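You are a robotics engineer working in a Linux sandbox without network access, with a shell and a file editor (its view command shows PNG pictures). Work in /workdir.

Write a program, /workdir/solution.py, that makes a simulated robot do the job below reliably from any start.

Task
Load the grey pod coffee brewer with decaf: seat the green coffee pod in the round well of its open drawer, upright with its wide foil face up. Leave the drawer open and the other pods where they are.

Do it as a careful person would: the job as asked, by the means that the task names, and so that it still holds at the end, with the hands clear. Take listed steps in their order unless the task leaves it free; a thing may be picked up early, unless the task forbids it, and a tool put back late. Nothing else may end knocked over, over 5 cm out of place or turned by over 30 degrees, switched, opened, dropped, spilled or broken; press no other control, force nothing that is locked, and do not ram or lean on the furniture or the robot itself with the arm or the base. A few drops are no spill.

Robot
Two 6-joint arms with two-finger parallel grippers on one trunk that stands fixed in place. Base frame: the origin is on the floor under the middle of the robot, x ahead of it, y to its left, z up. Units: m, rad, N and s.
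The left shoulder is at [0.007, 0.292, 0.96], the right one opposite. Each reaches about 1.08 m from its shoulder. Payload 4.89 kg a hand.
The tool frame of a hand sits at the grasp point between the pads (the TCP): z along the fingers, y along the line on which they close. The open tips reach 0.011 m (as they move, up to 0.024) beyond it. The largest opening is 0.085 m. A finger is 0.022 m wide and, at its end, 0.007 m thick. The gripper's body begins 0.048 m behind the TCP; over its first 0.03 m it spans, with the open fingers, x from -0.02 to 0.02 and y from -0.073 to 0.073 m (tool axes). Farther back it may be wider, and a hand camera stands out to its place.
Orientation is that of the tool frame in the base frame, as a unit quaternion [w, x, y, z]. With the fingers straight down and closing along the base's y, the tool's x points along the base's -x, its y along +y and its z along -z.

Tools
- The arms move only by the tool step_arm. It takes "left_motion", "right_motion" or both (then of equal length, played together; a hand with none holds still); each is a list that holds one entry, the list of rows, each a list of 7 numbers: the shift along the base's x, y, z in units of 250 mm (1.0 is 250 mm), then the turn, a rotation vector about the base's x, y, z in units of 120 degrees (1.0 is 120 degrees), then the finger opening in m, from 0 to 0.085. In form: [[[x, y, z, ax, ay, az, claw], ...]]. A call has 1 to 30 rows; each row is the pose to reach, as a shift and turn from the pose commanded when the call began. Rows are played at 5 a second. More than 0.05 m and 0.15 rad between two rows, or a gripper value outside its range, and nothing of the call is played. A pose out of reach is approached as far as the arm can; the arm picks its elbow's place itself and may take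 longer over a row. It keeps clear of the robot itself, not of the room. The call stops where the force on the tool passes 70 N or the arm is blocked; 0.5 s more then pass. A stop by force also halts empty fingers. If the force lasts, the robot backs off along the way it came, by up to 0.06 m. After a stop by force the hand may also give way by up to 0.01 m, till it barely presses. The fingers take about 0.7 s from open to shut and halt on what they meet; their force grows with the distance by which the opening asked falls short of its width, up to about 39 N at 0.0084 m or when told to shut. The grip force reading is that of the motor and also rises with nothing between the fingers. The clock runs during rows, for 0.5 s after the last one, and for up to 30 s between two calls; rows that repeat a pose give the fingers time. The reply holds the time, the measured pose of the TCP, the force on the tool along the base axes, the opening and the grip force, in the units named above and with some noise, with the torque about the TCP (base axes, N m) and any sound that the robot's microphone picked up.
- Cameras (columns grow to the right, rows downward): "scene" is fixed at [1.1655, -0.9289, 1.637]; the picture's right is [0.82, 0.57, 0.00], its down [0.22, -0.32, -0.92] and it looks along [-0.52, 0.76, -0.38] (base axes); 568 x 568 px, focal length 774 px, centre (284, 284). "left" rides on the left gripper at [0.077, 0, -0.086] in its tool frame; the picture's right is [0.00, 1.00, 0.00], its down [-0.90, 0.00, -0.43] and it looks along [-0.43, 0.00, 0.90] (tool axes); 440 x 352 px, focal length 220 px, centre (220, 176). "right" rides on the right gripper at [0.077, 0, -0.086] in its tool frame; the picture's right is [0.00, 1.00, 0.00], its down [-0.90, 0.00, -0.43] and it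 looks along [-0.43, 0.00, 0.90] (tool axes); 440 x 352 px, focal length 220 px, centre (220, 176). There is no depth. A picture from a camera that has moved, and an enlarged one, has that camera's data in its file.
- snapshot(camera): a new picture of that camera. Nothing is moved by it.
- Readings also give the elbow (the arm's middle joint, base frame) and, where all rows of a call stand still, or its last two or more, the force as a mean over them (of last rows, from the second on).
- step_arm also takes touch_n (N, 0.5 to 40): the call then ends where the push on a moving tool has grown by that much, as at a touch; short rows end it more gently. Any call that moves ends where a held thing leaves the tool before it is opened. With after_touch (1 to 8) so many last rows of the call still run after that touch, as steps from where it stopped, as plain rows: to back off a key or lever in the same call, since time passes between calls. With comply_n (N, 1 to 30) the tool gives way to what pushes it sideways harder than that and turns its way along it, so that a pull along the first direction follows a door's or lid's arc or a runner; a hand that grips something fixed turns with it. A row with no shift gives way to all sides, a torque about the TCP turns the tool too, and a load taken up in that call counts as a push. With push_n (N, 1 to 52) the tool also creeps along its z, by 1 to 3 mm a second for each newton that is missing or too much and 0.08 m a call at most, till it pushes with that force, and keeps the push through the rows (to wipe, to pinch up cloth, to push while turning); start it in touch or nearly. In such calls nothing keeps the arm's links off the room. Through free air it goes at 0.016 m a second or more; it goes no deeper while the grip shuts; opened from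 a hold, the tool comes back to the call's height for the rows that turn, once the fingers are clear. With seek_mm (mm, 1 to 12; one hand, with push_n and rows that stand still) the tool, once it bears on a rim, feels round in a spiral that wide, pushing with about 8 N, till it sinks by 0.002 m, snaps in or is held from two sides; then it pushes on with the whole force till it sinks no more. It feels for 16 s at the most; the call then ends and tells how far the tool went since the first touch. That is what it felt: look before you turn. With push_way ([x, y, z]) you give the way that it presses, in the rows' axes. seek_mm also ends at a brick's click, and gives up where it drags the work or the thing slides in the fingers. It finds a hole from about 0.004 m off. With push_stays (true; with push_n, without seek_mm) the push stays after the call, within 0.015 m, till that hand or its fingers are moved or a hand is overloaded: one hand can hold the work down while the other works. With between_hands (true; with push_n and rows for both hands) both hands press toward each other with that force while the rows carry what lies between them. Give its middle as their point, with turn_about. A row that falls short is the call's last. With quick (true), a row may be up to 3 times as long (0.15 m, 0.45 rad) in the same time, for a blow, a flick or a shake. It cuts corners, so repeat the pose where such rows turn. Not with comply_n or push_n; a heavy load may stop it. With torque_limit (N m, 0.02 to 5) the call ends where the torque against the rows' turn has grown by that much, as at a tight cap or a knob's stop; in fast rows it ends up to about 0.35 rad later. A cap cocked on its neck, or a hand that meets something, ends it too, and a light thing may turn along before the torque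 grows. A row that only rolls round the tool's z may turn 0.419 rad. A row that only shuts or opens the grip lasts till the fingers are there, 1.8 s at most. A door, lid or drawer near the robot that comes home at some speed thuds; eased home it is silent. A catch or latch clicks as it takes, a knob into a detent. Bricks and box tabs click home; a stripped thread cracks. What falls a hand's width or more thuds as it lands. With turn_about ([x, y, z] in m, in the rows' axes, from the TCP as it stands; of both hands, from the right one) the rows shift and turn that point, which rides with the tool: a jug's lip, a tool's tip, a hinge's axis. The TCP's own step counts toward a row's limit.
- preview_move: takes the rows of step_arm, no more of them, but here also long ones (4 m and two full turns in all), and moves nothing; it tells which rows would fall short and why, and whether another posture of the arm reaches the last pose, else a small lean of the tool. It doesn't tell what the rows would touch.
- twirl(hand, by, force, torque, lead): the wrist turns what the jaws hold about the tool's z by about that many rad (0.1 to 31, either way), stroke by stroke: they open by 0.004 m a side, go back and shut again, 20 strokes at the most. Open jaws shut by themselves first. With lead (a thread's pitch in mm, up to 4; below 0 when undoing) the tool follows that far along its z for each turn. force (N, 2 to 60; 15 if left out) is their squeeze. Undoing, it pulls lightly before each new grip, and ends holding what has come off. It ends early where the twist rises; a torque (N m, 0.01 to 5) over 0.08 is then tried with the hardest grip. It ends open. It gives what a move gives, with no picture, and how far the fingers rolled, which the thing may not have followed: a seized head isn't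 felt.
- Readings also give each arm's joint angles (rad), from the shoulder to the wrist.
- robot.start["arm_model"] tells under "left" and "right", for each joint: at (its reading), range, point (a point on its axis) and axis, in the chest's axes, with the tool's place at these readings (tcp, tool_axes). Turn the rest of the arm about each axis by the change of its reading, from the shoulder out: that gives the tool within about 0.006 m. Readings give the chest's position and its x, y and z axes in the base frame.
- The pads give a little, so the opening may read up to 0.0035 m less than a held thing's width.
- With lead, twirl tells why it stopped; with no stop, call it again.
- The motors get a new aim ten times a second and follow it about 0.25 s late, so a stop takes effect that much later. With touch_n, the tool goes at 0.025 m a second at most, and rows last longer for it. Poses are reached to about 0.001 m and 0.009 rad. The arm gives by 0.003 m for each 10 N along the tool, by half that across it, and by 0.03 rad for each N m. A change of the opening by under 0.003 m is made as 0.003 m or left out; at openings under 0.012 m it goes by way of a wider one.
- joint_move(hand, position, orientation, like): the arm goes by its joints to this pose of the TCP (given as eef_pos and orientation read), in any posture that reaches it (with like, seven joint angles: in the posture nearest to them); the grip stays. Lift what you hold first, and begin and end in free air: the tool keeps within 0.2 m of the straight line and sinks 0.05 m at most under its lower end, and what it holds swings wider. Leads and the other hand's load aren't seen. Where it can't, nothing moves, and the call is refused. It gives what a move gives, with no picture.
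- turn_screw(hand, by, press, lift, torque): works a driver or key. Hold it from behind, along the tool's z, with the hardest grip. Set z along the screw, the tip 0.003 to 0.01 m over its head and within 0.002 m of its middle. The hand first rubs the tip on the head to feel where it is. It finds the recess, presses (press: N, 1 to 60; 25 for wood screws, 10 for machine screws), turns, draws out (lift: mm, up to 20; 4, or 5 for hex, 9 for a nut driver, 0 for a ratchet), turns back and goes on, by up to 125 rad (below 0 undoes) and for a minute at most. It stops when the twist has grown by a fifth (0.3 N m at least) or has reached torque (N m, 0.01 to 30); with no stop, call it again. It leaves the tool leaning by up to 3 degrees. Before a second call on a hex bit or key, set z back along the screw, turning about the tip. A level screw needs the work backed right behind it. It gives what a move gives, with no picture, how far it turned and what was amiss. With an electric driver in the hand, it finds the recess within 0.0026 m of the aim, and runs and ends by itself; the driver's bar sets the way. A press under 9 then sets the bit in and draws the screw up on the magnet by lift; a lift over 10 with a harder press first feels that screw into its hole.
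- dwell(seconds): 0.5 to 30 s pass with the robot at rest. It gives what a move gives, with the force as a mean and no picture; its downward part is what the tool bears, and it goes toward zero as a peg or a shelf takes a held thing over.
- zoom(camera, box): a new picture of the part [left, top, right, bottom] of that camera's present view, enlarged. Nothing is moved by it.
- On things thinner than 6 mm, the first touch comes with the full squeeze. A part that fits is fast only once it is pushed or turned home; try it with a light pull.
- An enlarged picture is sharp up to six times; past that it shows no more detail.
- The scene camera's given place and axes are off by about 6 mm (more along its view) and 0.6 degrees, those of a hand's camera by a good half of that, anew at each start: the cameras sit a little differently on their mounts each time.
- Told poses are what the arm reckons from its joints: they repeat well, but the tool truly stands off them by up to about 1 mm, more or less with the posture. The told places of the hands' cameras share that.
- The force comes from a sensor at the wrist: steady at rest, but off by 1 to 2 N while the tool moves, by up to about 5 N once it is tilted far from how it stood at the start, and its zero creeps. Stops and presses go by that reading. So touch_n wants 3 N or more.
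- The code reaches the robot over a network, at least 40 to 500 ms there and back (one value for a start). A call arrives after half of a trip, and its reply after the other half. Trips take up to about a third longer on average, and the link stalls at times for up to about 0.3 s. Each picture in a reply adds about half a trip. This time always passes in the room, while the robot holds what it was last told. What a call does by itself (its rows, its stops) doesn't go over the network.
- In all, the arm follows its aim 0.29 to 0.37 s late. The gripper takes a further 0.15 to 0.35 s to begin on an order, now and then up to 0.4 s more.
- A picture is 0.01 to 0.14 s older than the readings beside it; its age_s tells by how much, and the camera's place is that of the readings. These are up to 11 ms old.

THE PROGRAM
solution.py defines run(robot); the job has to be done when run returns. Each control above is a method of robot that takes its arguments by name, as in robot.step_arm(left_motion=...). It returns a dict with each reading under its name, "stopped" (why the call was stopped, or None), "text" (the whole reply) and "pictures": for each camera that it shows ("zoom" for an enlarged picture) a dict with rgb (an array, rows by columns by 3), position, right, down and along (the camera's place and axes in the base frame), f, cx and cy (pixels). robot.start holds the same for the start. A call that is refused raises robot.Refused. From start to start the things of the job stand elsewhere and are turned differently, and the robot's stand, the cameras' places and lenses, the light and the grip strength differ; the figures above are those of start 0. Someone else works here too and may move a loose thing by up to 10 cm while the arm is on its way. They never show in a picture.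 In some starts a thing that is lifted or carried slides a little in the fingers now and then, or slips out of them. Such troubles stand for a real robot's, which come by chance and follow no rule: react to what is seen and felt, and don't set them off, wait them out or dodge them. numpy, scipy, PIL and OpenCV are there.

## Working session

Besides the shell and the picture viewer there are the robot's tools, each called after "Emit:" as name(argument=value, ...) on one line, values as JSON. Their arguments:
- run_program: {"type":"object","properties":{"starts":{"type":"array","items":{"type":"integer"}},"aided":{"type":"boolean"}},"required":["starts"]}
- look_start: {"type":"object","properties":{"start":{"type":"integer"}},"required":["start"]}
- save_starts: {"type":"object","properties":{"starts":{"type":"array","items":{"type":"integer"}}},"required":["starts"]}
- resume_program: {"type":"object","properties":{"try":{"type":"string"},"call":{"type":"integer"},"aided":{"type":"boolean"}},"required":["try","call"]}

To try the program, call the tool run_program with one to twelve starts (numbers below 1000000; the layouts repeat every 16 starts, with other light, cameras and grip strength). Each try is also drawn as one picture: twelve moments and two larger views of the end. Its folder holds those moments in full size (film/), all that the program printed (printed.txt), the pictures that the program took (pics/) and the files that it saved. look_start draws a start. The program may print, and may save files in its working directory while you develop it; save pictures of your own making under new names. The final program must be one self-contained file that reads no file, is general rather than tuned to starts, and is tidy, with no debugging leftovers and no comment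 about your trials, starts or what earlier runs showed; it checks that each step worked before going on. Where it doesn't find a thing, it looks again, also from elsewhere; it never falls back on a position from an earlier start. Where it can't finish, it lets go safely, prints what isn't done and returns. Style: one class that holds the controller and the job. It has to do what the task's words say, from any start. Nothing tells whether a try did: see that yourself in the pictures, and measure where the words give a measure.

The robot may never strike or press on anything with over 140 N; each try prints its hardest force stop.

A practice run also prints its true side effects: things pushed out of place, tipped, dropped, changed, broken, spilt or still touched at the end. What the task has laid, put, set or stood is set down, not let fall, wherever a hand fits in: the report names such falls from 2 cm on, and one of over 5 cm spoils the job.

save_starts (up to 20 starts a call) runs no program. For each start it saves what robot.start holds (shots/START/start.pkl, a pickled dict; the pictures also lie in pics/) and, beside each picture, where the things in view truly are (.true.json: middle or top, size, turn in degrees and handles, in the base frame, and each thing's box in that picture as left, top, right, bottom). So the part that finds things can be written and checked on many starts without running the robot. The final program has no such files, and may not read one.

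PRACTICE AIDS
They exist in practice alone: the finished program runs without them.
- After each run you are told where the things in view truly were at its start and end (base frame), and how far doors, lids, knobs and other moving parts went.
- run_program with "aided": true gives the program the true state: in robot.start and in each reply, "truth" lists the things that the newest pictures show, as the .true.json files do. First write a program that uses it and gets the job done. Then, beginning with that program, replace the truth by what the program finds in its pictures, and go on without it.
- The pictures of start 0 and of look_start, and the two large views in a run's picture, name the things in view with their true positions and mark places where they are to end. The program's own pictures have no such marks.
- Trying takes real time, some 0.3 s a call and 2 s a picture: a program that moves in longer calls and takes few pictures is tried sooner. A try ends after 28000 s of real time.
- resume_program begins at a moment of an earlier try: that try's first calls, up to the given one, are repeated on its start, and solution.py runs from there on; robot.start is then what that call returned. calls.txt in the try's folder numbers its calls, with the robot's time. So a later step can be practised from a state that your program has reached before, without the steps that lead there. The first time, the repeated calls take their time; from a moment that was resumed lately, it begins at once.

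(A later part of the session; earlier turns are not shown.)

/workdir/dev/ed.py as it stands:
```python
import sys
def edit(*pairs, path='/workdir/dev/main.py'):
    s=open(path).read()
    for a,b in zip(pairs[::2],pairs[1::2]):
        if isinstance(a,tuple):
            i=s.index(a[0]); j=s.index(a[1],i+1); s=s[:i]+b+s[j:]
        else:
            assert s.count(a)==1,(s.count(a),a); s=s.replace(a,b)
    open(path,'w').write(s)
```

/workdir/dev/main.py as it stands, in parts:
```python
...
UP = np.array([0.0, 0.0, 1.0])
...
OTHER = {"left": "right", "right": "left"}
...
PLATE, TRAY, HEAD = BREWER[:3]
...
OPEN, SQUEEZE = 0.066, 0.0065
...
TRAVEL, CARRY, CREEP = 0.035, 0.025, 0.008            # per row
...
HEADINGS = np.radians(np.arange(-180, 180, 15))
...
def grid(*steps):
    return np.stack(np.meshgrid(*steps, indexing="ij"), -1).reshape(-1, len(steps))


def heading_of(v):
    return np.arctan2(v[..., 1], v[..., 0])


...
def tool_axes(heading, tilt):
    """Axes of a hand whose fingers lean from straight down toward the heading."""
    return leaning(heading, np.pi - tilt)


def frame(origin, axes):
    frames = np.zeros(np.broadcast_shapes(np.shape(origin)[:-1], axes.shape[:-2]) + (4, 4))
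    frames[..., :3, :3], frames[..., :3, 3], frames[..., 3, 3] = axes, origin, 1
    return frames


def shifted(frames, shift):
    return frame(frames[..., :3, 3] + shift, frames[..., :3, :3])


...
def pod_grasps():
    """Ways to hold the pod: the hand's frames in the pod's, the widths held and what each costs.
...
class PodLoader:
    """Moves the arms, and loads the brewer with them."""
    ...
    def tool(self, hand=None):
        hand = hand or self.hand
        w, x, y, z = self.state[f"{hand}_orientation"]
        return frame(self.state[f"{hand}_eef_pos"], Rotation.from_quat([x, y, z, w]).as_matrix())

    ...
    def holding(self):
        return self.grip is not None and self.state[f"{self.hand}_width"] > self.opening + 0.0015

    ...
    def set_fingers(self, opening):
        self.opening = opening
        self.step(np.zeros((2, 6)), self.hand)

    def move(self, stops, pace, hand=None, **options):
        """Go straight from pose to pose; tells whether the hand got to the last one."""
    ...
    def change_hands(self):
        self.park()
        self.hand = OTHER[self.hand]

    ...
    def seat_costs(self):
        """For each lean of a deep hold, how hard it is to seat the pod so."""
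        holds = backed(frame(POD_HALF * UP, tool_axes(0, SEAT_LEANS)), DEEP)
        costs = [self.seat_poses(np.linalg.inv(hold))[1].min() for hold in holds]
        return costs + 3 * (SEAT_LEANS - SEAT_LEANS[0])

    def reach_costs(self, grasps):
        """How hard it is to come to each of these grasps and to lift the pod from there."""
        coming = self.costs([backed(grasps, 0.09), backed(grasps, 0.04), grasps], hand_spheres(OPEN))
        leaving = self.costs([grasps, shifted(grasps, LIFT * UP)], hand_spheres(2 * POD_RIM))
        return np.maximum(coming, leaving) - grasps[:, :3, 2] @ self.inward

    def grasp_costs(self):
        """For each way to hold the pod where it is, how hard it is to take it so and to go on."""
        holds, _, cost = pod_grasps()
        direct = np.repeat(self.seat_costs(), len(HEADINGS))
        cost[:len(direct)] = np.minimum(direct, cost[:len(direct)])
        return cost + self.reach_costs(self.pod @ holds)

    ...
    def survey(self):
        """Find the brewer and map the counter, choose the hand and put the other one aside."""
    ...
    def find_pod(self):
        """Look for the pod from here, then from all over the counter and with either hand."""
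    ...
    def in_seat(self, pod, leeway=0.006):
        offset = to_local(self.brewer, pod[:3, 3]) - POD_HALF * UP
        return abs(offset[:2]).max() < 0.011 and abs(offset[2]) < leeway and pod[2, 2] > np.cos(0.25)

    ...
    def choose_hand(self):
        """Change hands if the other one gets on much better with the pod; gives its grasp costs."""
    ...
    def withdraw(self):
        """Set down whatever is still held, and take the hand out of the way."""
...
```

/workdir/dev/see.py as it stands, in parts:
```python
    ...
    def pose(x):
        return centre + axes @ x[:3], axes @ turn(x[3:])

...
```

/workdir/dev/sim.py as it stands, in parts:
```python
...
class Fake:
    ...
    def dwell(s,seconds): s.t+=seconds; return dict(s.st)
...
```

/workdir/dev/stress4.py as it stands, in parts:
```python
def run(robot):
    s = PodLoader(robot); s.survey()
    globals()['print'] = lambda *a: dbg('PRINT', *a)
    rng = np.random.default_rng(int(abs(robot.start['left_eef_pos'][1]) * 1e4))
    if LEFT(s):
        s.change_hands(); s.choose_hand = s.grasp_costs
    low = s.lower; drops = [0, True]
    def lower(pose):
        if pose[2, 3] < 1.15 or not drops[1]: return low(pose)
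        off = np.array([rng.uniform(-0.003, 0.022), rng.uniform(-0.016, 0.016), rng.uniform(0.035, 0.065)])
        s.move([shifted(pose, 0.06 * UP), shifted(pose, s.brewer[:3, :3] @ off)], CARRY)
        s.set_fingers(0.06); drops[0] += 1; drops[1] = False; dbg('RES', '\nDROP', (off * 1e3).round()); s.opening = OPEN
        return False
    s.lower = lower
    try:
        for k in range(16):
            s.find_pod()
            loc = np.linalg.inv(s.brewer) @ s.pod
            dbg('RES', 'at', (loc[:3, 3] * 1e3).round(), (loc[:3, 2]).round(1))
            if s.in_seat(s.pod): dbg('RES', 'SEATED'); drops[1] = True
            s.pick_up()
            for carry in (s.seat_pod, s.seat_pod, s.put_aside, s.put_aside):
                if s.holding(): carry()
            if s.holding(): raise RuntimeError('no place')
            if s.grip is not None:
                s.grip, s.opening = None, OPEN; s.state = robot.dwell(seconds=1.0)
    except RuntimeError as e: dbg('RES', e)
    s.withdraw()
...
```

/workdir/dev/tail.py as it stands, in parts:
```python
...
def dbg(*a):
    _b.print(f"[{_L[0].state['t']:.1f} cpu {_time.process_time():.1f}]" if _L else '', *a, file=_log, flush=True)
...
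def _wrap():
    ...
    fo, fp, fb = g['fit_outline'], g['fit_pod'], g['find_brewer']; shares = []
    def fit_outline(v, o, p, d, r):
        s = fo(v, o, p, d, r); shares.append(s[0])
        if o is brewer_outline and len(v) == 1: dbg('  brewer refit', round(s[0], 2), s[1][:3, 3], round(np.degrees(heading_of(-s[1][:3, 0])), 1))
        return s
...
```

```bash
cd /workdir; cat dev/data.py; for d in runs/014_start* runs/015_start*; do echo $d $(grep "TRUE" $d/log.txt | tail -1 | sed 's/.*TRUE//') "|" $(grep "brewer refit" $d/log.txt | tail -1 | sed 's/.*refit//'); done; grep -n "seat_pod" -A22 runs/015_start41/log.txt | cut -c1-200
```

```text
import pickle,glob,sys,numpy as np,cv2
sys.path.insert(0,'/workdir/dev')
from lib0 import *
def runs(pat='008_*'):
    for d in sorted(glob.glob('/workdir/runs/'+pat)):
        yield d.split('/')[-1],pickle.load(open(d+'/data.pkl','rb'))
def frame(seat,head):
    return np.array(seat,float),Rot.from_euler('z',head+np.pi).as_matrix()
def ray(p,u,v):
    d=p['along']+p['right']*(u-p['cx'])/p['f']+p['down']*(v-p['cy'])/p['f']; return d/np.linalg.norm(d)
def sheet(ims,cols,path='/workdir/pics/a.png'):
    h=max(i.shape[0] for i in ims); w=max(i.shape[1] for i in ims)
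    S=np.zeros((h*((len(ims)+cols-1)//cols),w*cols,3),np.uint8)
    for i,x in enumerate(ims): S[(i//cols)*h:(i//cols)*h+x.shape[0],(i%cols)*w:(i%cols)*w+x.shape[1]]=x
    cv2.imwrite(path,S[...,::-1])
def draw_boxes(pic,boxes,o,R,scale=1):
    im=cv2.resize(pic['rgb'],None,fx=scale,fy=scale,interpolation=cv2.INTER_CUBIC)
    for b in boxes:
        b=np.array(b[:6]).reshape(3,2)/1e3
        C=np.array([[b[0,i],b[1,j],b[2,k]] for i in(0,1) for j in(0,1) for k in(0,1)])
        P=proj(pic,o+C@R.T)*scale-.5
        for i in range(8):
            for m in(1,2,4):
                if not i&m: cv2.line(im,tuple((P[i]*16).astype(int)),tuple((P[i|m]*16).astype(int)),(0,255,0),1,cv2.LINE_AA,4)
    return im
import json
def things(s):
    return [t for c in('scene','left','right') for t in json.load(open(f'/workdir/shots/{s}/pics/000_{c}.true.json'))['things']]
def truth(s):
    T=things(s%16); dr=[t for t in T if t['name']=='pod drawer'][0]
    a=np.radians(round(np.degrees(np.arctan2(-dr['axis'][1],-dr['axis'][0]))))
    seat=np.array(dr['centre'])+np.array([np.cos(a),np.sin(a),0])*.0205
    k=np.array([.72,.178,1.182]) if a>1 else np.r_[np.round((seat[:2]-[.635,.066])/.05)*.05+[.635,.066],1.182]
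    assert np.linalg.norm((k-seat)[:2])<.003
    return k,a
def true_pod(s): return np.array([t for t in things(s%16) if t['name']=='coffee pod' and t['yaw']!=180.][0]['centre'])
runs/014_start16 [0.995, 0.029, 0.939] tilt 83 |
runs/014_start17 [0.637, 0.067, 1.202] tilt 0 | 0.52 [0.635 0.066 1.181] 23.3
runs/014_start18 [0.636, 0.169, 1.202] tilt 0 | 0.52 [0.635 0.167 1.182] 24.7
runs/014_start20 [0.686, 0.117, 1.202] tilt 0 | 0.54 [0.684 0.117 1.182] 23.4
runs/014_start23 [0.635, 0.118, 1.202] tilt 0 | 0.59 [0.636 0.116 1.181] 24.0
runs/014_start27 |
runs/015_start16 [0.719, 0.177, 1.202] tilt 0 | 0.52 [0.72 0.177 1.183] 69.0
runs/015_start27 [0.423, 0.058, 1.004] tilt 82 |
runs/015_start35 [0.686, 0.118, 1.202] tilt 0 | 0.53 [0.685 0.117 1.181] 24.2
runs/015_start37 [0.687, 0.116, 1.202] tilt 0 | 0.61 [0.685 0.117 1.182] 23.7
runs/015_start38 [0.637, 0.114, 1.202] tilt 0 | 0.53 [0.636 0.117 1.181] 24.0
runs/015_start40 [0.719, 0.176, 1.202] tilt 0 | 0.48 [0.72 0.179 1.182] 69.4
runs/015_start41 [0.689, 0.067, 1.202] tilt 0 | 0.52 [0.685 0.067 1.181] 24.0
runs/015_start42 [0.637, 0.068, 1.202] tilt 0 | 0.58 [0.635 0.065 1.182] 24.1
runs/015_start44 [0.686, 0.067, 1.202] tilt 0 | 0.52 [0.685 0.066 1.181] 23.8
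runs/015_start45 [0.636, 0.116, 1.202] tilt 0 | 0.52 [0.636 0.117 1.181] 23.8
runs/015_start46 [0.685, 0.066, 1.202] tilt 0 | 0.57 [0.685 0.066 1.181] 24.1
runs/015_start47 [0.636, 0.168, 1.202] tilt 0 | 0.59 [0.635 0.167 1.182] 24.2
21:[28.4 cpu 4.3] seat_pod
22-[28.4 cpu 4.3]   fit_pod 1 [ 0.349 -0.149  1.006] z:(hd 137 pol 0) xz 0.00 0.77 pic 12 TRUE [0.35, -0.15, 1.006] tilt 0
23-[31.8 cpu 4.5]   step r 10 [0.55  0.007 1.023] z:(hd 18 pol 145) xz -0.57 w 0.0432 g 18.9 q [0.6 0.2 1.9 2.7 1.7 0.2] 
24-[34.5 cpu 4.7]   step r 9 [0.55  0.007 1.289] z:(hd 19 pol 145) xz -0.57 w 0.0432 g 18.5 q [0.6 0.1 1.4 2.  1.7 0.2] 
25-[36.7 cpu 4.7]   step r 7 [0.688 0.067 1.29 ] z:(hd 19 pol 145) xz -0.57 w 0.0432 g 19.8 q [0.5 0.5 0.9 1.9 1.7 0.2] 
26-[36.7 cpu 4.7]   fit_pod 1 [0.685 0.066 1.272] z:(hd -46 pol 1) xz 0.00 0.71 pic 13 TRUE [0.686, 0.067, 1.273] tilt 0
27-[36.7 cpu 4.7]   brewer refit 0.46 [0.686 0.067 1.181] 23.4
28-[38.9 cpu 4.8]   step r 5 [0.688 0.067 1.252] z:(hd 23 pol 145) xz -0.58 w 0.0432 g 18.7 q [0.5 0.4 1.  2.1 1.6 0.1] 
29-[38.9 cpu 4.9]   fit_pod 1 [0.685 0.066 1.235] z:(hd -34 pol 0) xz 0.00 0.73 pic 14 TRUE [0.686, 0.066, 1.235] tilt 0
30-[38.9 cpu 4.9]   brewer refit 0.52 [0.685 0.067 1.181] 24.0
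31-[41.1 cpu 5.0]   step r 4 [0.688 0.068 1.228] z:(hd 24 pol 145) xz -0.58 w 0.0432 g 18.7 q [0.5 0.4 1.1 2.1 1.6 0.1] 
32-[41.1 cpu 5.0]   fit_pod 1 None 0.49 pic 15 TRUE [0.686, 0.067, 1.211] tilt 0
33-[41.1 cpu 5.0] let_go
34-[43.0 cpu 5.0]   step r 2 [0.688 0.068 1.228] z:(hd 24 pol 145) xz -0.58 w 0.0668 g 0.0 q [0.5 0.4 1.1 2.1 1.6 0.1] 
35-[44.4 cpu 5.0]   step r 3 [0.651 0.052 1.285] z:(hd 24 pol 145) xz -0.58 w 0.0668 g 0.0 q [0.5 0.3 1.1 2.  1.6 0.1] 
36-[44.4 cpu 5.0] find_pod right [ 1.    -0.004  0.   ] 0.9186687793448233
37-[44.4 cpu 5.1] measure_pod [0.703 0.074 1.201]
38-[46.3 cpu 5.3]   step r 2 [0.659 0.05  1.351] z:(hd 29 pol 155) xz -0.43 w 0.0668 g 0.0 q [ 0.5  0.5  0.5  1.5  1.6 -0. ] 
39-[49.3 cpu 5.4]   step r 8 [0.612 0.094 1.333] z:(hd -15 pol 140) xz -0.64 w 0.0668 g 0.1 q [0.7 0.5 0.6 1.6 2.1 0.9] 
40-[49.3 cpu 5.5]   fit_pod 2 [0.69  0.068 1.201] z:(hd -94 pol 2) xz -0.02 0.68 pic 19 TRUE [0.689, 0.067, 1.202] tilt 0
41-[49.3 cpu 5.5] PRINT The green pod stands in the well, foil up.
42-[54.2 cpu 5.6]   step r 18 [ 0.279 -0.38   1.372] z:(hd 0 pol 180) xz 0.00 w 0.0668 g 0.1 q [-0.5 -0.5  1.3  0.8  1.6 -0.5] 
```

```bash
cd /workdir; python3 - <<'E'
import sys; sys.path.insert(0,'dev')
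from ed import edit
edit(
("    def grasp_costs(self):","    def handy_spot"),
'''    def drawer_grasps(self):
        """Like pod_grasps, for a pod that is askew in the drawer: pinches just over the tray."""
        axis, out = self.pod[:3, 2], self.brewer[:3, 0]
        headings, tilts, along = grid(heading_of(-out) + np.radians(np.arange(-30, 31, 10)),
                                      np.radians([28, 35, 42]), [0, 0.007, 0.014]).T
        axes = tool_axes(headings, tilts)
        aims = self.pod[:3, 3] + np.outer(along, np.sign(axis[2]) * axis)  # toward its higher end
        aims[:, 2] = self.sill(aims[0]) + 0.0015
        holds = np.linalg.inv(self.pod) @ frame(aims - axes @ FINGER_CORNER, axes)
        skew = abs((axes[:, :, 0] * [1, 1, 0]) @ axis * (axes[:, :, 1] @ axis))
        return holds, np.full(len(holds), 0.040), 8 * skew - 60 * along

    def grasps(self):
        """Ways to hold the pod where it is, the widths held, and how hard it is to take it and go on."""
        if self.sill(self.pod[:3, 3]):
            holds, widths, cost = self.drawer_grasps()
        else:
            holds, widths, cost = pod_grasps()
            direct = np.repeat(self.seat_costs(), len(HEADINGS))
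            cost[:len(direct)] = np.minimum(direct, cost[:len(direct)])
        return holds, widths, cost + self.reach_costs(self.pod @ holds)

''',
("        if np.linalg.norm(centre - self.brewer[:3, 3]) < 0.05:\n            pod = fit_pod","        rests = "),'',
'''for rest in rests], 0.03, 0.5)
''','''for rest in rests], 0.03, 0.5, self.sill(centre))
''',
'''    def glimpse(self, views):''','''    def sill(self, centre):
        """The height of the tray's top for a pod that is in the drawer, and zero for one elsewhere."""
        return self.brewer[2, 3] + TRAY[5] if np.linalg.norm(centre - self.brewer[:3, 3]) < 0.06 else 0.0

    def glimpse(self, views):''',
'''0.006, 0.15)
''','''0.006, 0.15, self.sill(self.tool()[:3, 3]))
''',
("    def choose_hand(self):","        cost += 0.2 * apart"),
'''    def choose_hand(self):
        """Change hands if the other one gets on much better with the pod; gives its grasps."""
        working, grasps = self.hand, {}
        for self.hand in (OTHER[working], working):
            grasps[self.hand] = self.grasps()
        if grasps[OTHER[working]][2].min() + 2 < grasps[working][2].min():
            self.change_hands()
        return grasps[self.hand]

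    def pick_up(self):
        """Take the pod, if possible in a way that lets it be seated; back off if it moves."""
        holds, widths, cost = self.choose_hand()
        grasps = self.pod @ holds
''',
'[self.pod], 0.008, 0.02)','[self.pod], 0.008, 0.02, self.sill(self.pod[:3, 3]))',
'''JOINTS = [''','''FINGER_CORNER = np.array([0.011, 0.0, 0.022])         # the lowest point of a hand that leans back
JOINTS = [''',
)
E
sed -i 's/s.choose_hand = s.grasp_costs/s.choose_hand = s.grasps/' dev/stress4.py; grep -n "grasp_costs" dev/*.py
python3 - <<'E'
import sys; sys.path.insert(0,'/workdir/dev')
E
cat > dev/stress5.py <<'E'

def run(robot):
    s = PodLoader(robot); s.survey()
    globals()['print'] = lambda *a: dbg('PRINT', *a)
    rng = np.random.default_rng(int(abs(robot.start['left_eef_pos'][1]) * 1e4))
    low = s.lower; drops = [0]
    def lower(pose):
        if pose[2, 3] < 1.15 or drops[0] >= 3: return low(pose)
        off = np.array([rng.uniform(-0.003, 0.022), rng.uniform(-0.016, 0.016), rng.uniform(0.035, 0.065)])
        s.move([shifted(pose, 0.06 * UP), shifted(pose, s.brewer[:3, :3] @ off)], CARRY)
        s.set_fingers(0.06); drops[0] += 1; dbg('RES', '\nDROP', (off * 1e3).round()); s.opening = OPEN
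        return False
    s.lower = lower
    try:
        for k in range(14):
            s.find_pod()
            loc = np.linalg.inv(s.brewer) @ s.pod
            dbg('RES', 'at', (loc[:3, 3] * 1e3).round(), (loc[:3, 2]).round(1))
            if s.in_seat(s.pod):
                dbg('RES', 'SEATED')
                if drops[0] >= 3: break
            s.pick_up()
            for carry in (s.seat_pod, s.seat_pod, s.put_aside, s.put_aside):
                if s.holding(): carry()
            if s.holding(): raise RuntimeError('no place')
            if s.grip is not None:
                s.grip, s.opening = None, OPEN; s.state = robot.dwell(seconds=1.0)
    except RuntimeError as e: dbg('RES', e)
    s.withdraw()
E
cat dev/main.py dev/tail.py dev/stress5.py > solution.py; cat dev/lg.py
```

```text
dev/main_v2.py:672:    def grasp_costs(self):
dev/main_v2.py:790:            costs[self.hand] = self.grasp_costs()
import sys,glob,re
for d in sorted(glob.glob(f'/workdir/runs/{int(sys.argv[1]):03d}_*'),key=lambda d:int(d.split('start')[-1])):
    if len(sys.argv)>2 and d.split('start')[-1] not in sys.argv[2:]: continue
    L=open(d+'/log.txt').read().split('\n'); out=[]; low=1
    for l in L:
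        t=l.split(' ')[0][1:]
        if '] brewer' in l: out.append(l.split('] ',1)[1])
        elif 'fit_pod 2' in l: out.append('pod'+(re.sub(r' +',' ',re.search(r'\[ ?[\d.-]+ +[\d.-]+ +[\d.]+ *\]',l).group(0))+re.search(r'pol (\d+)',l).group(1) if 'None' not in l else 'None')+'/'+l.split(' pic')[0].split()[-1])
        elif 'fit_pod 1' in l:
            s=float(l.split(' pic')[0].split()[-1])
            if 'None' in l: out.append(f'miss{s}')
            else: low=min(low,s)
        elif 'left the tool' in l: out.append('SLIP@'+re.search(r'([\d.]+) *\] z',l).group(1))
        elif 'PRINT' in l and 'slipped' not in l and 'foil up' not in l: out.append(l.split('PRINT ')[1])
        elif 'no route' in l: out.append('noroute')
        elif re.search(r'\] (seat_pod|put_aside)',l): out.append(l.split()[-1])
        elif 'step' in l and re.search('reach|blocked|short|passed|clear',l): out.append('!'+l.split('] ')[-1][:100])
        elif 'RES' in l: out.append(l.split('RES')[1])
    print(d.split('_')[-1],L[-2].split(']')[0],f'low{low}',*out)
```

Emit:
run_program(starts=[35,40,46,44], aided=true)

```text
start 35: the program crashed; ended at 15 s after 12 calls; force stops 0; side effects: none; picture: runs/019_start35/film.png
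truly, at the start (base frame, m): coffee pod middle [0.674, -0.094, 0.94], turned -155.0 degrees; pod seat top [0.685, 0.116, 1.182], turned -66.0 degrees; pod drawer middle [0.666, 0.108, 1.194], slid to 0.085 (shut 0.0, open 0.085); wine glass middle [0.775, -0.12, 1.373], turned 180.0 degrees; wine glass middle [0.772, 0.1, 1.373], turned 180.0 degrees; wine glass middle [0.765, -0.01, 1.373], turned 180.0 degrees; large cup button middle [0.724, 0.203, 1.203], slid to -0.0 (shut 0.0, open 0.004)
truly, at the end (base frame, m): coffee pod middle [0.674, -0.094, 0.94], turned -155.0 degrees; pod seat top [0.685, 0.116, 1.182], turned -66.0 degrees; pod drawer middle [0.666, 0.108, 1.194], slid to 0.085 (shut 0.0, open 0.085); tent card middle [0.785, -0.235, 0.968], turned -118.0 degrees; coffee pod middle [0.5, -0.312, 0.94], turned 180.0 degrees; tip jar middle [0.875, -0.215, 0.99], turned 180.0 degrees; coin middle [0.858, -0.216, 0.927], turned 180.0 degrees; wine glass middle [0.775, -0.12, 1.373], turned 180.0 degrees; coffee pod middle [0.6, -0.412, 0.94], turned 180.0 degrees; coin middle [0.883, -0.2, 0.927], turned 180.0 degrees; wine glass middle [0.765, -0.01, 1.373], turned 180.0 degrees; coin middle [0.884, -0.23, 0.927], turned 180.0 degrees; large cup button middle [0.724, 0.203, 1.203], slid to -0.0 (shut 0.0, open 0.004); wine glass middle [0.772, 0.1, 1.373], turned 180.0 degrees; brewer water tank middle [0.924, 0.097, 1.033], turned -66.0 degrees; pod coffee brewer plug middle [1.011, -0.07, 1.07], turned -90.0 degrees
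truly, parts that move: pod drawer slides from 0 (shut) to 85 (open) mm: 85 at the start, 85 to 85 on the way, 85 at the end; large cup button slides from 0 (shut) to 4 (open) mm: -0 at the start, -0 to -0 on the way, -0 at the end; small cup button slides from 0 (shut) to 4 (open) mm: -0 at the start, -0 to -0 on the way, -0 at the end
Traceback (most recent call last):
  File "solution.py", line 992, in run
    s.find_pod()
    ~~~~~~~~~~^^
  File "solution.py", line 974, in w
    dbg(_n, *a, *((s.hand, s.inward, s.counter) if _n == 'find_pod' else ())); return _f(s, *a)
                                                                                      ~~^^^^^^^
  File "solution.py", line 771, in find_pod
    pod = None if centre is None else self.measure_pod(centre)
                                      ~~~~~~~~~~~~~~~~^^^^^^^^
  File "solution.py", line 974, in w
    dbg(_n, *a, *((s.hand, s.inward, s.counter) if _n == 'find_pod' else ())); return _f(s, *a)
                                                                                      ~~^^^^^^^
  File "solution.py", line 761, in measure_pod
    return fit_pod(views, [frame(centre, leaning(*rest)) for rest in rests], 0.03, 0.5, self.sill(centre))
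  File "solution.py", line 953, in fit_pod
    shares.clear(); p = fp(v, gs, s, l, *a); dbg('  fit_pod', len(v), _pose(p), np.round(max(shares or [0]), 2), _L[1]); return p
                        ~~^^^^^^^^^^^^^^^^^
  File "solution.py", line 396, in fit_pod
    share, pose = best_first(fit_outline(views, pod_outline, start, doubt, reaches, floor) for start in starts)[0]
                  ~~~~~~~~~~^^^^^^^^^^^^^^^^^^^^^^^^^^^^^^^^^^^^^^^^^^^^^^^^^^^^^^^^^^^^^^^^^^^^^^^^^^^^^^^^^^^
  File "solution.py", line 231, in best_first
    return sorted(fits, key=lambda fit: -fit[0])
  File "solution.py", line 396, in <genexpr>
    share, pose = best_first(fit_outline(views, pod_outline, start, doubt, reaches, floor) for start in starts)[0]
                             ~~~~~~~~~~~^^^^^^^^^^^^^^^^^^^^^^^^^^^^^^^^^^^^^^^^^^^^^^^^^^
TypeError: _wrap.<locals>.fit_outline() takes 5 positional arguments but 6 were given

start 40: the program crashed; ended at 14 s after 12 calls; force stops 0; side effects: none; picture: runs/019_start40/film.png
truly, at the start (base frame, m): coffee pod middle [0.705, -0.187, 0.94], turned 157.0 degrees; pod seat top [0.72, 0.178, 1.182], turned -21.0 degrees; large cup button middle [0.686, 0.267, 1.203], slid to -0.0 (shut 0.0, open 0.004); pod drawer middle [0.713, 0.159, 1.194], slid to 0.085 (shut 0.0, open 0.085); small cup button middle [0.699, 0.3, 1.203], slid to -0.0 (shut 0.0, open 0.004); wine glass middle [0.793, 0.228, 1.373], turned -135.0 degrees
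truly, at the end (base frame, m): coffee pod middle [0.705, -0.187, 0.94], turned 157.0 degrees; pod seat top [0.72, 0.178, 1.182], turned -21.0 degrees; coffee pod middle [0.779, -0.282, 0.94], turned -135.0 degrees; coffee pod middle [0.92, -0.282, 0.94], turned -135.0 degrees; pod drawer middle [0.713, 0.159, 1.194], slid to 0.085 (shut 0.0, open 0.085); coffee drawer middle [0.66, 0.027, 0.747], slid to 0.0 (shut 0.0, open 0.42)
truly, parts that move: large cup button slides from 0 (shut) to 4 (open) mm: -0 at the start, -0 to -0 on the way, -0 at the end; pod drawer slides from 0 (shut) to 85 (open) mm: 85 at the start, 85 to 85 on the way, 85 at the end; small cup button slides from 0 (shut) to 4 (open) mm: -0 at the start, -0 to -0 on the way, -0 at the end; coffee drawer slides from 0 (shut) to 420 (open) mm: 0 at the start, 0 to 0 on the way, 0 at the end
Traceback (most recent call last):
  File "solution.py", line 992, in run
    s.find_pod()
    ~~~~~~~~~~^^
  File "solution.py", line 974, in w
    dbg(_n, *a, *((s.hand, s.inward, s.counter) if _n == 'find_pod' else ())); return _f(s, *a)
                                                                                      ~~^^^^^^^
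  File "solution.py", line 771, in find_pod
    pod = None if centre is None else self.measure_pod(centre)
                                      ~~~~~~~~~~~~~~~~^^^^^^^^
  File "solution.py", line 974, in w
    dbg(_n, *a, *((s.hand, s.inward, s.counter) if _n == 'find_pod' else ())); return _f(s, *a)
                                                                                      ~~^^^^^^^
  File "solution.py", line 761, in measure_pod
    return fit_pod(views, [frame(centre, leaning(*rest)) for rest in rests], 0.03, 0.5, self.sill(centre))
  File "solution.py", line 953, in fit_pod
    shares.clear(); p = fp(v, gs, s, l, *a); dbg('  fit_pod', len(v), _pose(p), np.round(max(shares or [0]), 2), _L[1]); return p
                        ~~^^^^^^^^^^^^^^^^^
  File "solution.py", line 396, in fit_pod
    share, pose = best_first(fit_outline(views, pod_outline, start, doubt, reaches, floor) for start in starts)[0]
                  ~~~~~~~~~~^^^^^^^^^^^^^^^^^^^^^^^^^^^^^^^^^^^^^^^^^^^^^^^^^^^^^^^^^^^^^^^^^^^^^^^^^^^^^^^^^^^
  File "solution.py", line 231, in best_first
    return sorted(fits, key=lambda fit: -fit[0])
  File "solution.py", line 396, in <genexpr>
    share, pose = best_first(fit_outline(views, pod_outline, start, doubt, reaches, floor) for start in starts)[0]
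                             ~~~~~~~~~~~^^^^^^^^^^^^^^^^^^^^^^^^^^^^^^^^^^^^^^^^^^^^^^^^^^
TypeError: _wrap.<locals>.fit_outline() takes 5 positional arguments but 6 were given

start 46: the program crashed; ended at 16 s after 12 calls; force stops 0; side effects: none; picture: runs/019_start46/film.png
truly, at the start (base frame, m): coffee pod middle [0.482, 0.024, 0.94], turned 14.0 degrees; pod seat top [0.685, 0.066, 1.182], turned -66.0 degrees; pod drawer middle [0.666, 0.058, 1.194], slid to 0.085 (shut 0.0, open 0.085); wine glass middle [0.765, -0.06, 1.373], turned 180.0 degrees; large cup button middle [0.724, 0.153, 1.203], slid to -0.0 (shut 0.0, open 0.004)
truly, at the end (base frame, m): coffee pod middle [0.482, 0.024, 0.94], turned 14.0 degrees; pod seat top [0.685, 0.066, 1.182], turned -66.0 degrees; pod drawer middle [0.666, 0.058, 1.194], slid to 0.085 (shut 0.0, open 0.085); large cup button middle [0.724, 0.153, 1.203], slid to -0.0 (shut 0.0, open 0.004)
truly, parts that move: pod drawer slides from 0 (shut) to 85 (open) mm: 85 at the start, 85 to 85 on the way, 85 at the end; large cup button slides from 0 (shut) to 4 (open) mm: -0 at the start, -0 to -0 on the way, -0 at the end; small cup button slides from 0 (shut) to 4 (open) mm: -0 at the start, -0 to -0 on the way, -0 at the end
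Traceback (most recent call last):
  File "solution.py", line 992, in run
    s.find_pod()
    ~~~~~~~~~~^^
  File "solution.py", line 974, in w
    dbg(_n, *a, *((s.hand, s.inward, s.counter) if _n == 'find_pod' else ())); return _f(s, *a)
                                                                                      ~~^^^^^^^
  File "solution.py", line 771, in find_pod
    pod = None if centre is None else self.measure_pod(centre)
                                      ~~~~~~~~~~~~~~~~^^^^^^^^
  File "solution.py", line 974, in w
    dbg(_n, *a, *((s.hand, s.inward, s.counter) if _n == 'find_pod' else ())); return _f(s, *a)
                                                                                      ~~^^^^^^^
  File "solution.py", line 761, in measure_pod
    return fit_pod(views, [frame(centre, leaning(*rest)) for rest in rests], 0.03, 0.5, self.sill(centre))
  File "solution.py", line 953, in fit_pod
    shares.clear(); p = fp(v, gs, s, l, *a); dbg('  fit_pod', len(v), _pose(p), np.round(max(shares or [0]), 2), _L[1]); return p
                        ~~^^^^^^^^^^^^^^^^^
  File "solution.py", line 396, in fit_pod
    share, pose = best_first(fit_outline(views, pod_outline, start, doubt, reaches, floor) for start in starts)[0]
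                  ~~~~~~~~~~^^^^^^^^^^^^^^^^^^^^^^^^^^^^^^^^^^^^^^^^^^^^^^^^^^^^^^^^^^^^^^^^^^^^^^^^^^^^^^^^^^^
  File "solution.py", line 231, in best_first
    return sorted(fits, key=lambda fit: -fit[0])
  File "solution.py", line 396, in <genexpr>
    share, pose = best_first(fit_outline(views, pod_outline, start, doubt, reaches, floor) for start in starts)[0]
                             ~~~~~~~~~~~^^^^^^^^^^^^^^^^^^^^^^^^^^^^^^^^^^^^^^^^^^^^^^^^^^
TypeError: _wrap.<locals>.fit_outline() takes 5 positional arguments but 6 were given

start 44: the program crashed; ended at 13 s after 12 calls; force stops 0; side effects: none; picture: runs/019_start44/film.png
truly, at the start (base frame, m): coffee pod middle [0.595, -0.111, 0.94], turned 86.0 degrees; pod seat top [0.685, 0.066, 1.182], turned -66.0 degrees; pod drawer middle [0.666, 0.058, 1.194], slid to 0.085 (shut 0.0, open 0.085); large cup button middle [0.724, 0.153, 1.203], slid to -0.0 (shut 0.0, open 0.004); wine glass middle [0.772, 0.05, 1.373], turned 180.0 degrees; wine glass middle [0.765, -0.06, 1.373], turned 180.0 degrees; wine glass middle [0.775, -0.17, 1.373], turned 180.0 degrees; small cup button middle [0.756, 0.167, 1.203], slid to -0.0 (shut 0.0, open 0.004)
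truly, at the end (base frame, m): coffee pod middle [0.595, -0.111, 0.94], turned 86.0 degrees; pod seat top [0.685, 0.066, 1.182], turned -66.0 degrees; coffee pod middle [0.604, -0.3, 0.94], turned 180.0 degrees; pod drawer middle [0.666, 0.058, 1.194], slid to 0.085 (shut 0.0, open 0.085); tent card middle [0.785, -0.285, 0.968], turned -118.0 degrees; large cup button middle [0.724, 0.153, 1.203], slid to -0.0 (shut 0.0, open 0.004); coffee pod middle [0.704, -0.4, 0.94], turned 180.0 degrees; wine glass middle [0.765, -0.06, 1.373], turned 180.0 degrees; wine glass middle [0.775, -0.17, 1.373], turned 180.0 degrees; tip jar middle [0.875, -0.265, 0.99], turned 180.0 degrees; wine glass middle [0.772, 0.05, 1.373], turned 180.0 degrees; coin middle [0.883, -0.25, 0.927], turned 180.0 degrees; brewer water tank middle [0.924, 0.047, 1.033], turned -66.0 degrees
truly, parts that move: pod drawer slides from 0 (shut) to 85 (open) mm: 85 at the start, 85 to 85 on the way, 85 at the end; large cup button slides from 0 (shut) to 4 (open) mm: -0 at the start, -0 to -0 on the way, -0 at the end; small cup button slides from 0 (shut) to 4 (open) mm: -0 at the start, -0 to -0 on the way, -0 at the end
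Traceback (most recent call last):
  File "solution.py", line 992, in run
    s.find_pod()
    ~~~~~~~~~~^^
  File "solution.py", line 974, in w
    dbg(_n, *a, *((s.hand, s.inward, s.counter) if _n == 'find_pod' else ())); return _f(s, *a)
                                                                                      ~~^^^^^^^
  File "solution.py", line 771, in find_pod
    pod = None if centre is None else self.measure_pod(centre)
                                      ~~~~~~~~~~~~~~~~^^^^^^^^
  File "solution.py", line 974, in w
    dbg(_n, *a, *((s.hand, s.inward, s.counter) if _n == 'find_pod' else ())); return _f(s, *a)
                                                                                      ~~^^^^^^^
  File "solution.py", line 761, in measure_pod
    return fit_pod(views, [frame(centre, leaning(*rest)) for rest in rests], 0.03, 0.5, self.sill(centre))
  File "solution.py", line 953, in fit_pod
    shares.clear(); p = fp(v, gs, s, l, *a); dbg('  fit_pod', len(v), _pose(p), np.round(max(shares or [0]), 2), _L[1]); return p
                        ~~^^^^^^^^^^^^^^^^^
  File "solution.py", line 396, in fit_pod
    share, pose = best_first(fit_outline(views, pod_outline, start, doubt, reaches, floor) for start in starts)[0]
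                  ~~~~~~~~~~^^^^^^^^^^^^^^^^^^^^^^^^^^^^^^^^^^^^^^^^^^^^^^^^^^^^^^^^^^^^^^^^^^^^^^^^^^^^^^^^^^^
  File "solution.py", line 231, in best_first
    return sorted(fits, key=lambda fit: -fit[0])
  File "solution.py", line 396, in <genexpr>
    share, pose = best_first(fit_outline(views, pod_outline, start, doubt, reaches, floor) for start in starts)[0]
                             ~~~~~~~~~~~^^^^^^^^^^^^^^^^^^^^^^^^^^^^^^^^^^^^^^^^^^^^^^^^^^
TypeError: _wrap.<locals>.fit_outline() takes 5 positional arguments but 6 were given
```

```bash
cd /workdir; sed -i 's/def fit_outline(v, o, p, d, r):/def fit_outline(v, o, p, d, r, *a):/; s/s = fo(v, o, p, d, r);/s = fo(v, o, p, d, r, *a);/' dev/tail.py; cat dev/main.py dev/tail.py dev/stress5.py > solution.py; timeout 500 python3 dev/sim.py moved 4 1 | tail -5
```

```text
4 / 4 t,cpu,held [48.6  3.1 15.7]
```

Emit:
run_program(starts=[40,46], aided=true)

```text
start 40: the program ran to its end; ended at 255 s after 219 calls; force stops 0; side effects: none; picture: runs/020_start40/film.png
truly, at the start (base frame, m): coffee pod middle [0.705, -0.187, 0.94], turned 157.0 degrees; pod seat top [0.72, 0.178, 1.182], turned -21.0 degrees; large cup button middle [0.686, 0.267, 1.203], slid to -0.0 (shut 0.0, open 0.004); pod drawer middle [0.713, 0.159, 1.194], slid to 0.085 (shut 0.0, open 0.085); small cup button middle [0.699, 0.3, 1.203], slid to -0.0 (shut 0.0, open 0.004); wine glass middle [0.793, 0.228, 1.373], turned -135.0 degrees
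truly, at the end (base frame, m): coffee pod middle [0.725, 0.174, 1.202], turned -25.0 degrees; pod seat top [0.72, 0.179, 1.182], turned -21.0 degrees
truly, parts that move: large cup button slides from 0 (shut) to 4 (open) mm: -0 at the start, -0 to -0 on the way, -0 at the end; pod drawer slides from 0 (shut) to 85 (open) mm: 85 at the start, 84.7 to 85 on the way, 84.7 at the end; small cup button slides from 0 (shut) to 4 (open) mm: -0 at the start, -0 to -0 on the way, -0 at the end; coffee drawer slides from 0 (shut) to 420 (open) mm: 0 at the start, 0 to 0 on the way, 0 at the end

start 46: the program ran to its end; ended at 245 s after 194 calls; force stops 0; side effects: none; picture: runs/020_start46/film.png
truly, at the start (base frame, m): coffee pod middle [0.482, 0.024, 0.94], turned 14.0 degrees; pod seat top [0.685, 0.066, 1.182], turned -66.0 degrees; pod drawer middle [0.666, 0.058, 1.194], slid to 0.085 (shut 0.0, open 0.085); wine glass middle [0.765, -0.06, 1.373], turned 180.0 degrees; large cup button middle [0.724, 0.153, 1.203], slid to -0.0 (shut 0.0, open 0.004)
truly, at the end (base frame, m): coffee pod middle [0.683, 0.069, 1.201], turned 77.0 degrees; pod seat top [0.685, 0.066, 1.182], turned -66.0 degrees
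truly, parts that move: pod drawer slides from 0 (shut) to 85 (open) mm: 85 at the start, 84.7 to 85 on the way, 84.7 at the end; large cup button slides from 0 (shut) to 4 (open) mm: -0 at the start, -0 to -0 on the way, -0 at the end; small cup button slides from 0 (shut) to 4 (open) mm: -0 at the start, -0 to -0 on the way, -0 at the end
```

```bash
cd /workdir; python3 dev/lg.py 20
```

```text
start40 [255.0 cpu 23.2 low0.55 brewer 0.56 [0.715 0.176 1.183] 67.9 pod[ 0.705 -0.187 0.942]2/0.74  at [ 340.  128. -242.] [-0.  0.  1.] seat_pod   pod[0.721 0.172 1.203]85/0.68  at [ 6.  3. 21.] [-1.   0.   0.1] miss0.36 The pod is not where it was. pod[0.723 0.174 1.203]81/0.7  at [ 4.  4. 21.] [-1.  -0.1  0.1] miss0.37 The pod is not where it was. pod[0.723 0.174 1.203]82/0.72  at [ 4.  5. 21.] [-1.  -0.   0.1] miss0.37 The pod is not where it was. pod[0.722 0.173 1.203]82/0.66  at [ 4.  4. 21.] [-1.  -0.   0.1] miss0.32 The pod is not where it was. pod[0.728 0.176 1.201]82/0.65  at [-0.  8. 19.] [-1.  -0.1  0.1] miss0.35 The pod is not where it was. pod[0.723 0.173 1.203]83/0.68  at [ 4.  4. 21.] [-1.  -0.   0.1] miss0.35 The pod is not where it was. pod[0.722 0.173 1.203]82/0.69  at [ 5.  4. 21.] [-1.  -0.   0.1] miss0.32 The pod is not where it was. pod[0.723 0.173 1.205]88/0.65  at [ 5.  5. 22.] [-1.  -0.1  0.1] miss0.3 The pod is not where it was. pod[0.723 0.173 1.203]82/0.72  at [ 4.  4. 21.] [-1.  -0.   0.1] miss0.35 The pod is not where it was. pod[0.726 0.174 1.203]85/0.63  at [ 2.  6. 20.] [-1.  -0.1  0.1] miss0.3 The pod is not where it was. pod[0.723 0.173 1.203]82/0.69  at [ 4.  4. 21.] [-1.  -0.   0.1] miss0.36 The pod is not where it was. pod[0.727 0.175 1.202]82/0.7  at [ 1.  8. 19.] [-1.  -0.   0.1] miss0.38 The pod is not where it was. pod[0.727 0.175 1.202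]82/0.66  at [ 1.  8. 20.] [-1.  -0.1  0.1] miss0.34 The pod is not where it was.
start46 [244.9 cpu 22.0 low0.51 brewer 0.58 [0.686 0.066 1.18 ] 23.5 pod[0.482 0.023 0.94 ]1/0.81  at [ 203.  -41. -240.] [0. 0. 1.] seat_pod   pod[0.681 0.072 1.202]84/0.74  at [ 2. -8. 20.] [-1.   0.2  0.1] The pod is not where it was. pod[0.68 0.072 1.203]82/0.76  at [ 2. -7. 21.] [-1.   0.1  0.1] The pod is not where it was. pod[0.677 0.074 1.205]95/0.69  at [  5. -11.  24.] [-1.   0.2 -0.1] miss0.33 The pod is not where it was. pod[0.683 0.073 1.201]79/0.73  at [-0. -8. 19.] [-1.   0.2  0.1] miss0.4 The pod is not well between the fingers. pod[0.676 0.069 1.207]99/0.62  at [ 7. -7. 26.] [-1.   0.2 -0.2] miss0.38 The pod is not where it was. pod[0.682 0.069 1.202]81/0.77  at [ 2. -4. 20.] [-1.   0.2  0.1] miss0.0 The pod is not where it was. pod[0.681 0.069 1.203]82/0.75  at [ 2. -4. 21.] [-1.   0.2  0.1] miss0.38 The pod is not well between the fingers. pod[0.681 0.068 1.202]83/0.73  at [ 3. -4. 20.] [-1.   0.2  0.1] miss0.0 The pod is not where it was. pod[0.681 0.068 1.202]81/0.76  at [ 3. -4. 21.] [-1.   0.2  0.1] miss0.0 The pod is not where it was. pod[0.682 0.068 1.202]80/0.74  at [ 2. -3. 21.] [-1.   0.2  0.1] miss0.0 The pod is not where it was. pod[0.681 0.068 1.202]81/0.74  at [ 3. -4. 20.] [-1.   0.2  0.1] miss0.0 The pod is not where it was. pod[0.681 0.068 1.202]82/0.75  at [ 3. -4. 21.] [-1.   0.2  0.1] miss0.0 The pod is not where it was. pod[0.681 0.068 1.203]81/0.76  at [ 3. -4. 21.] [-1.   0.2  0.1] miss0.0 The pod is not where it was.
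```

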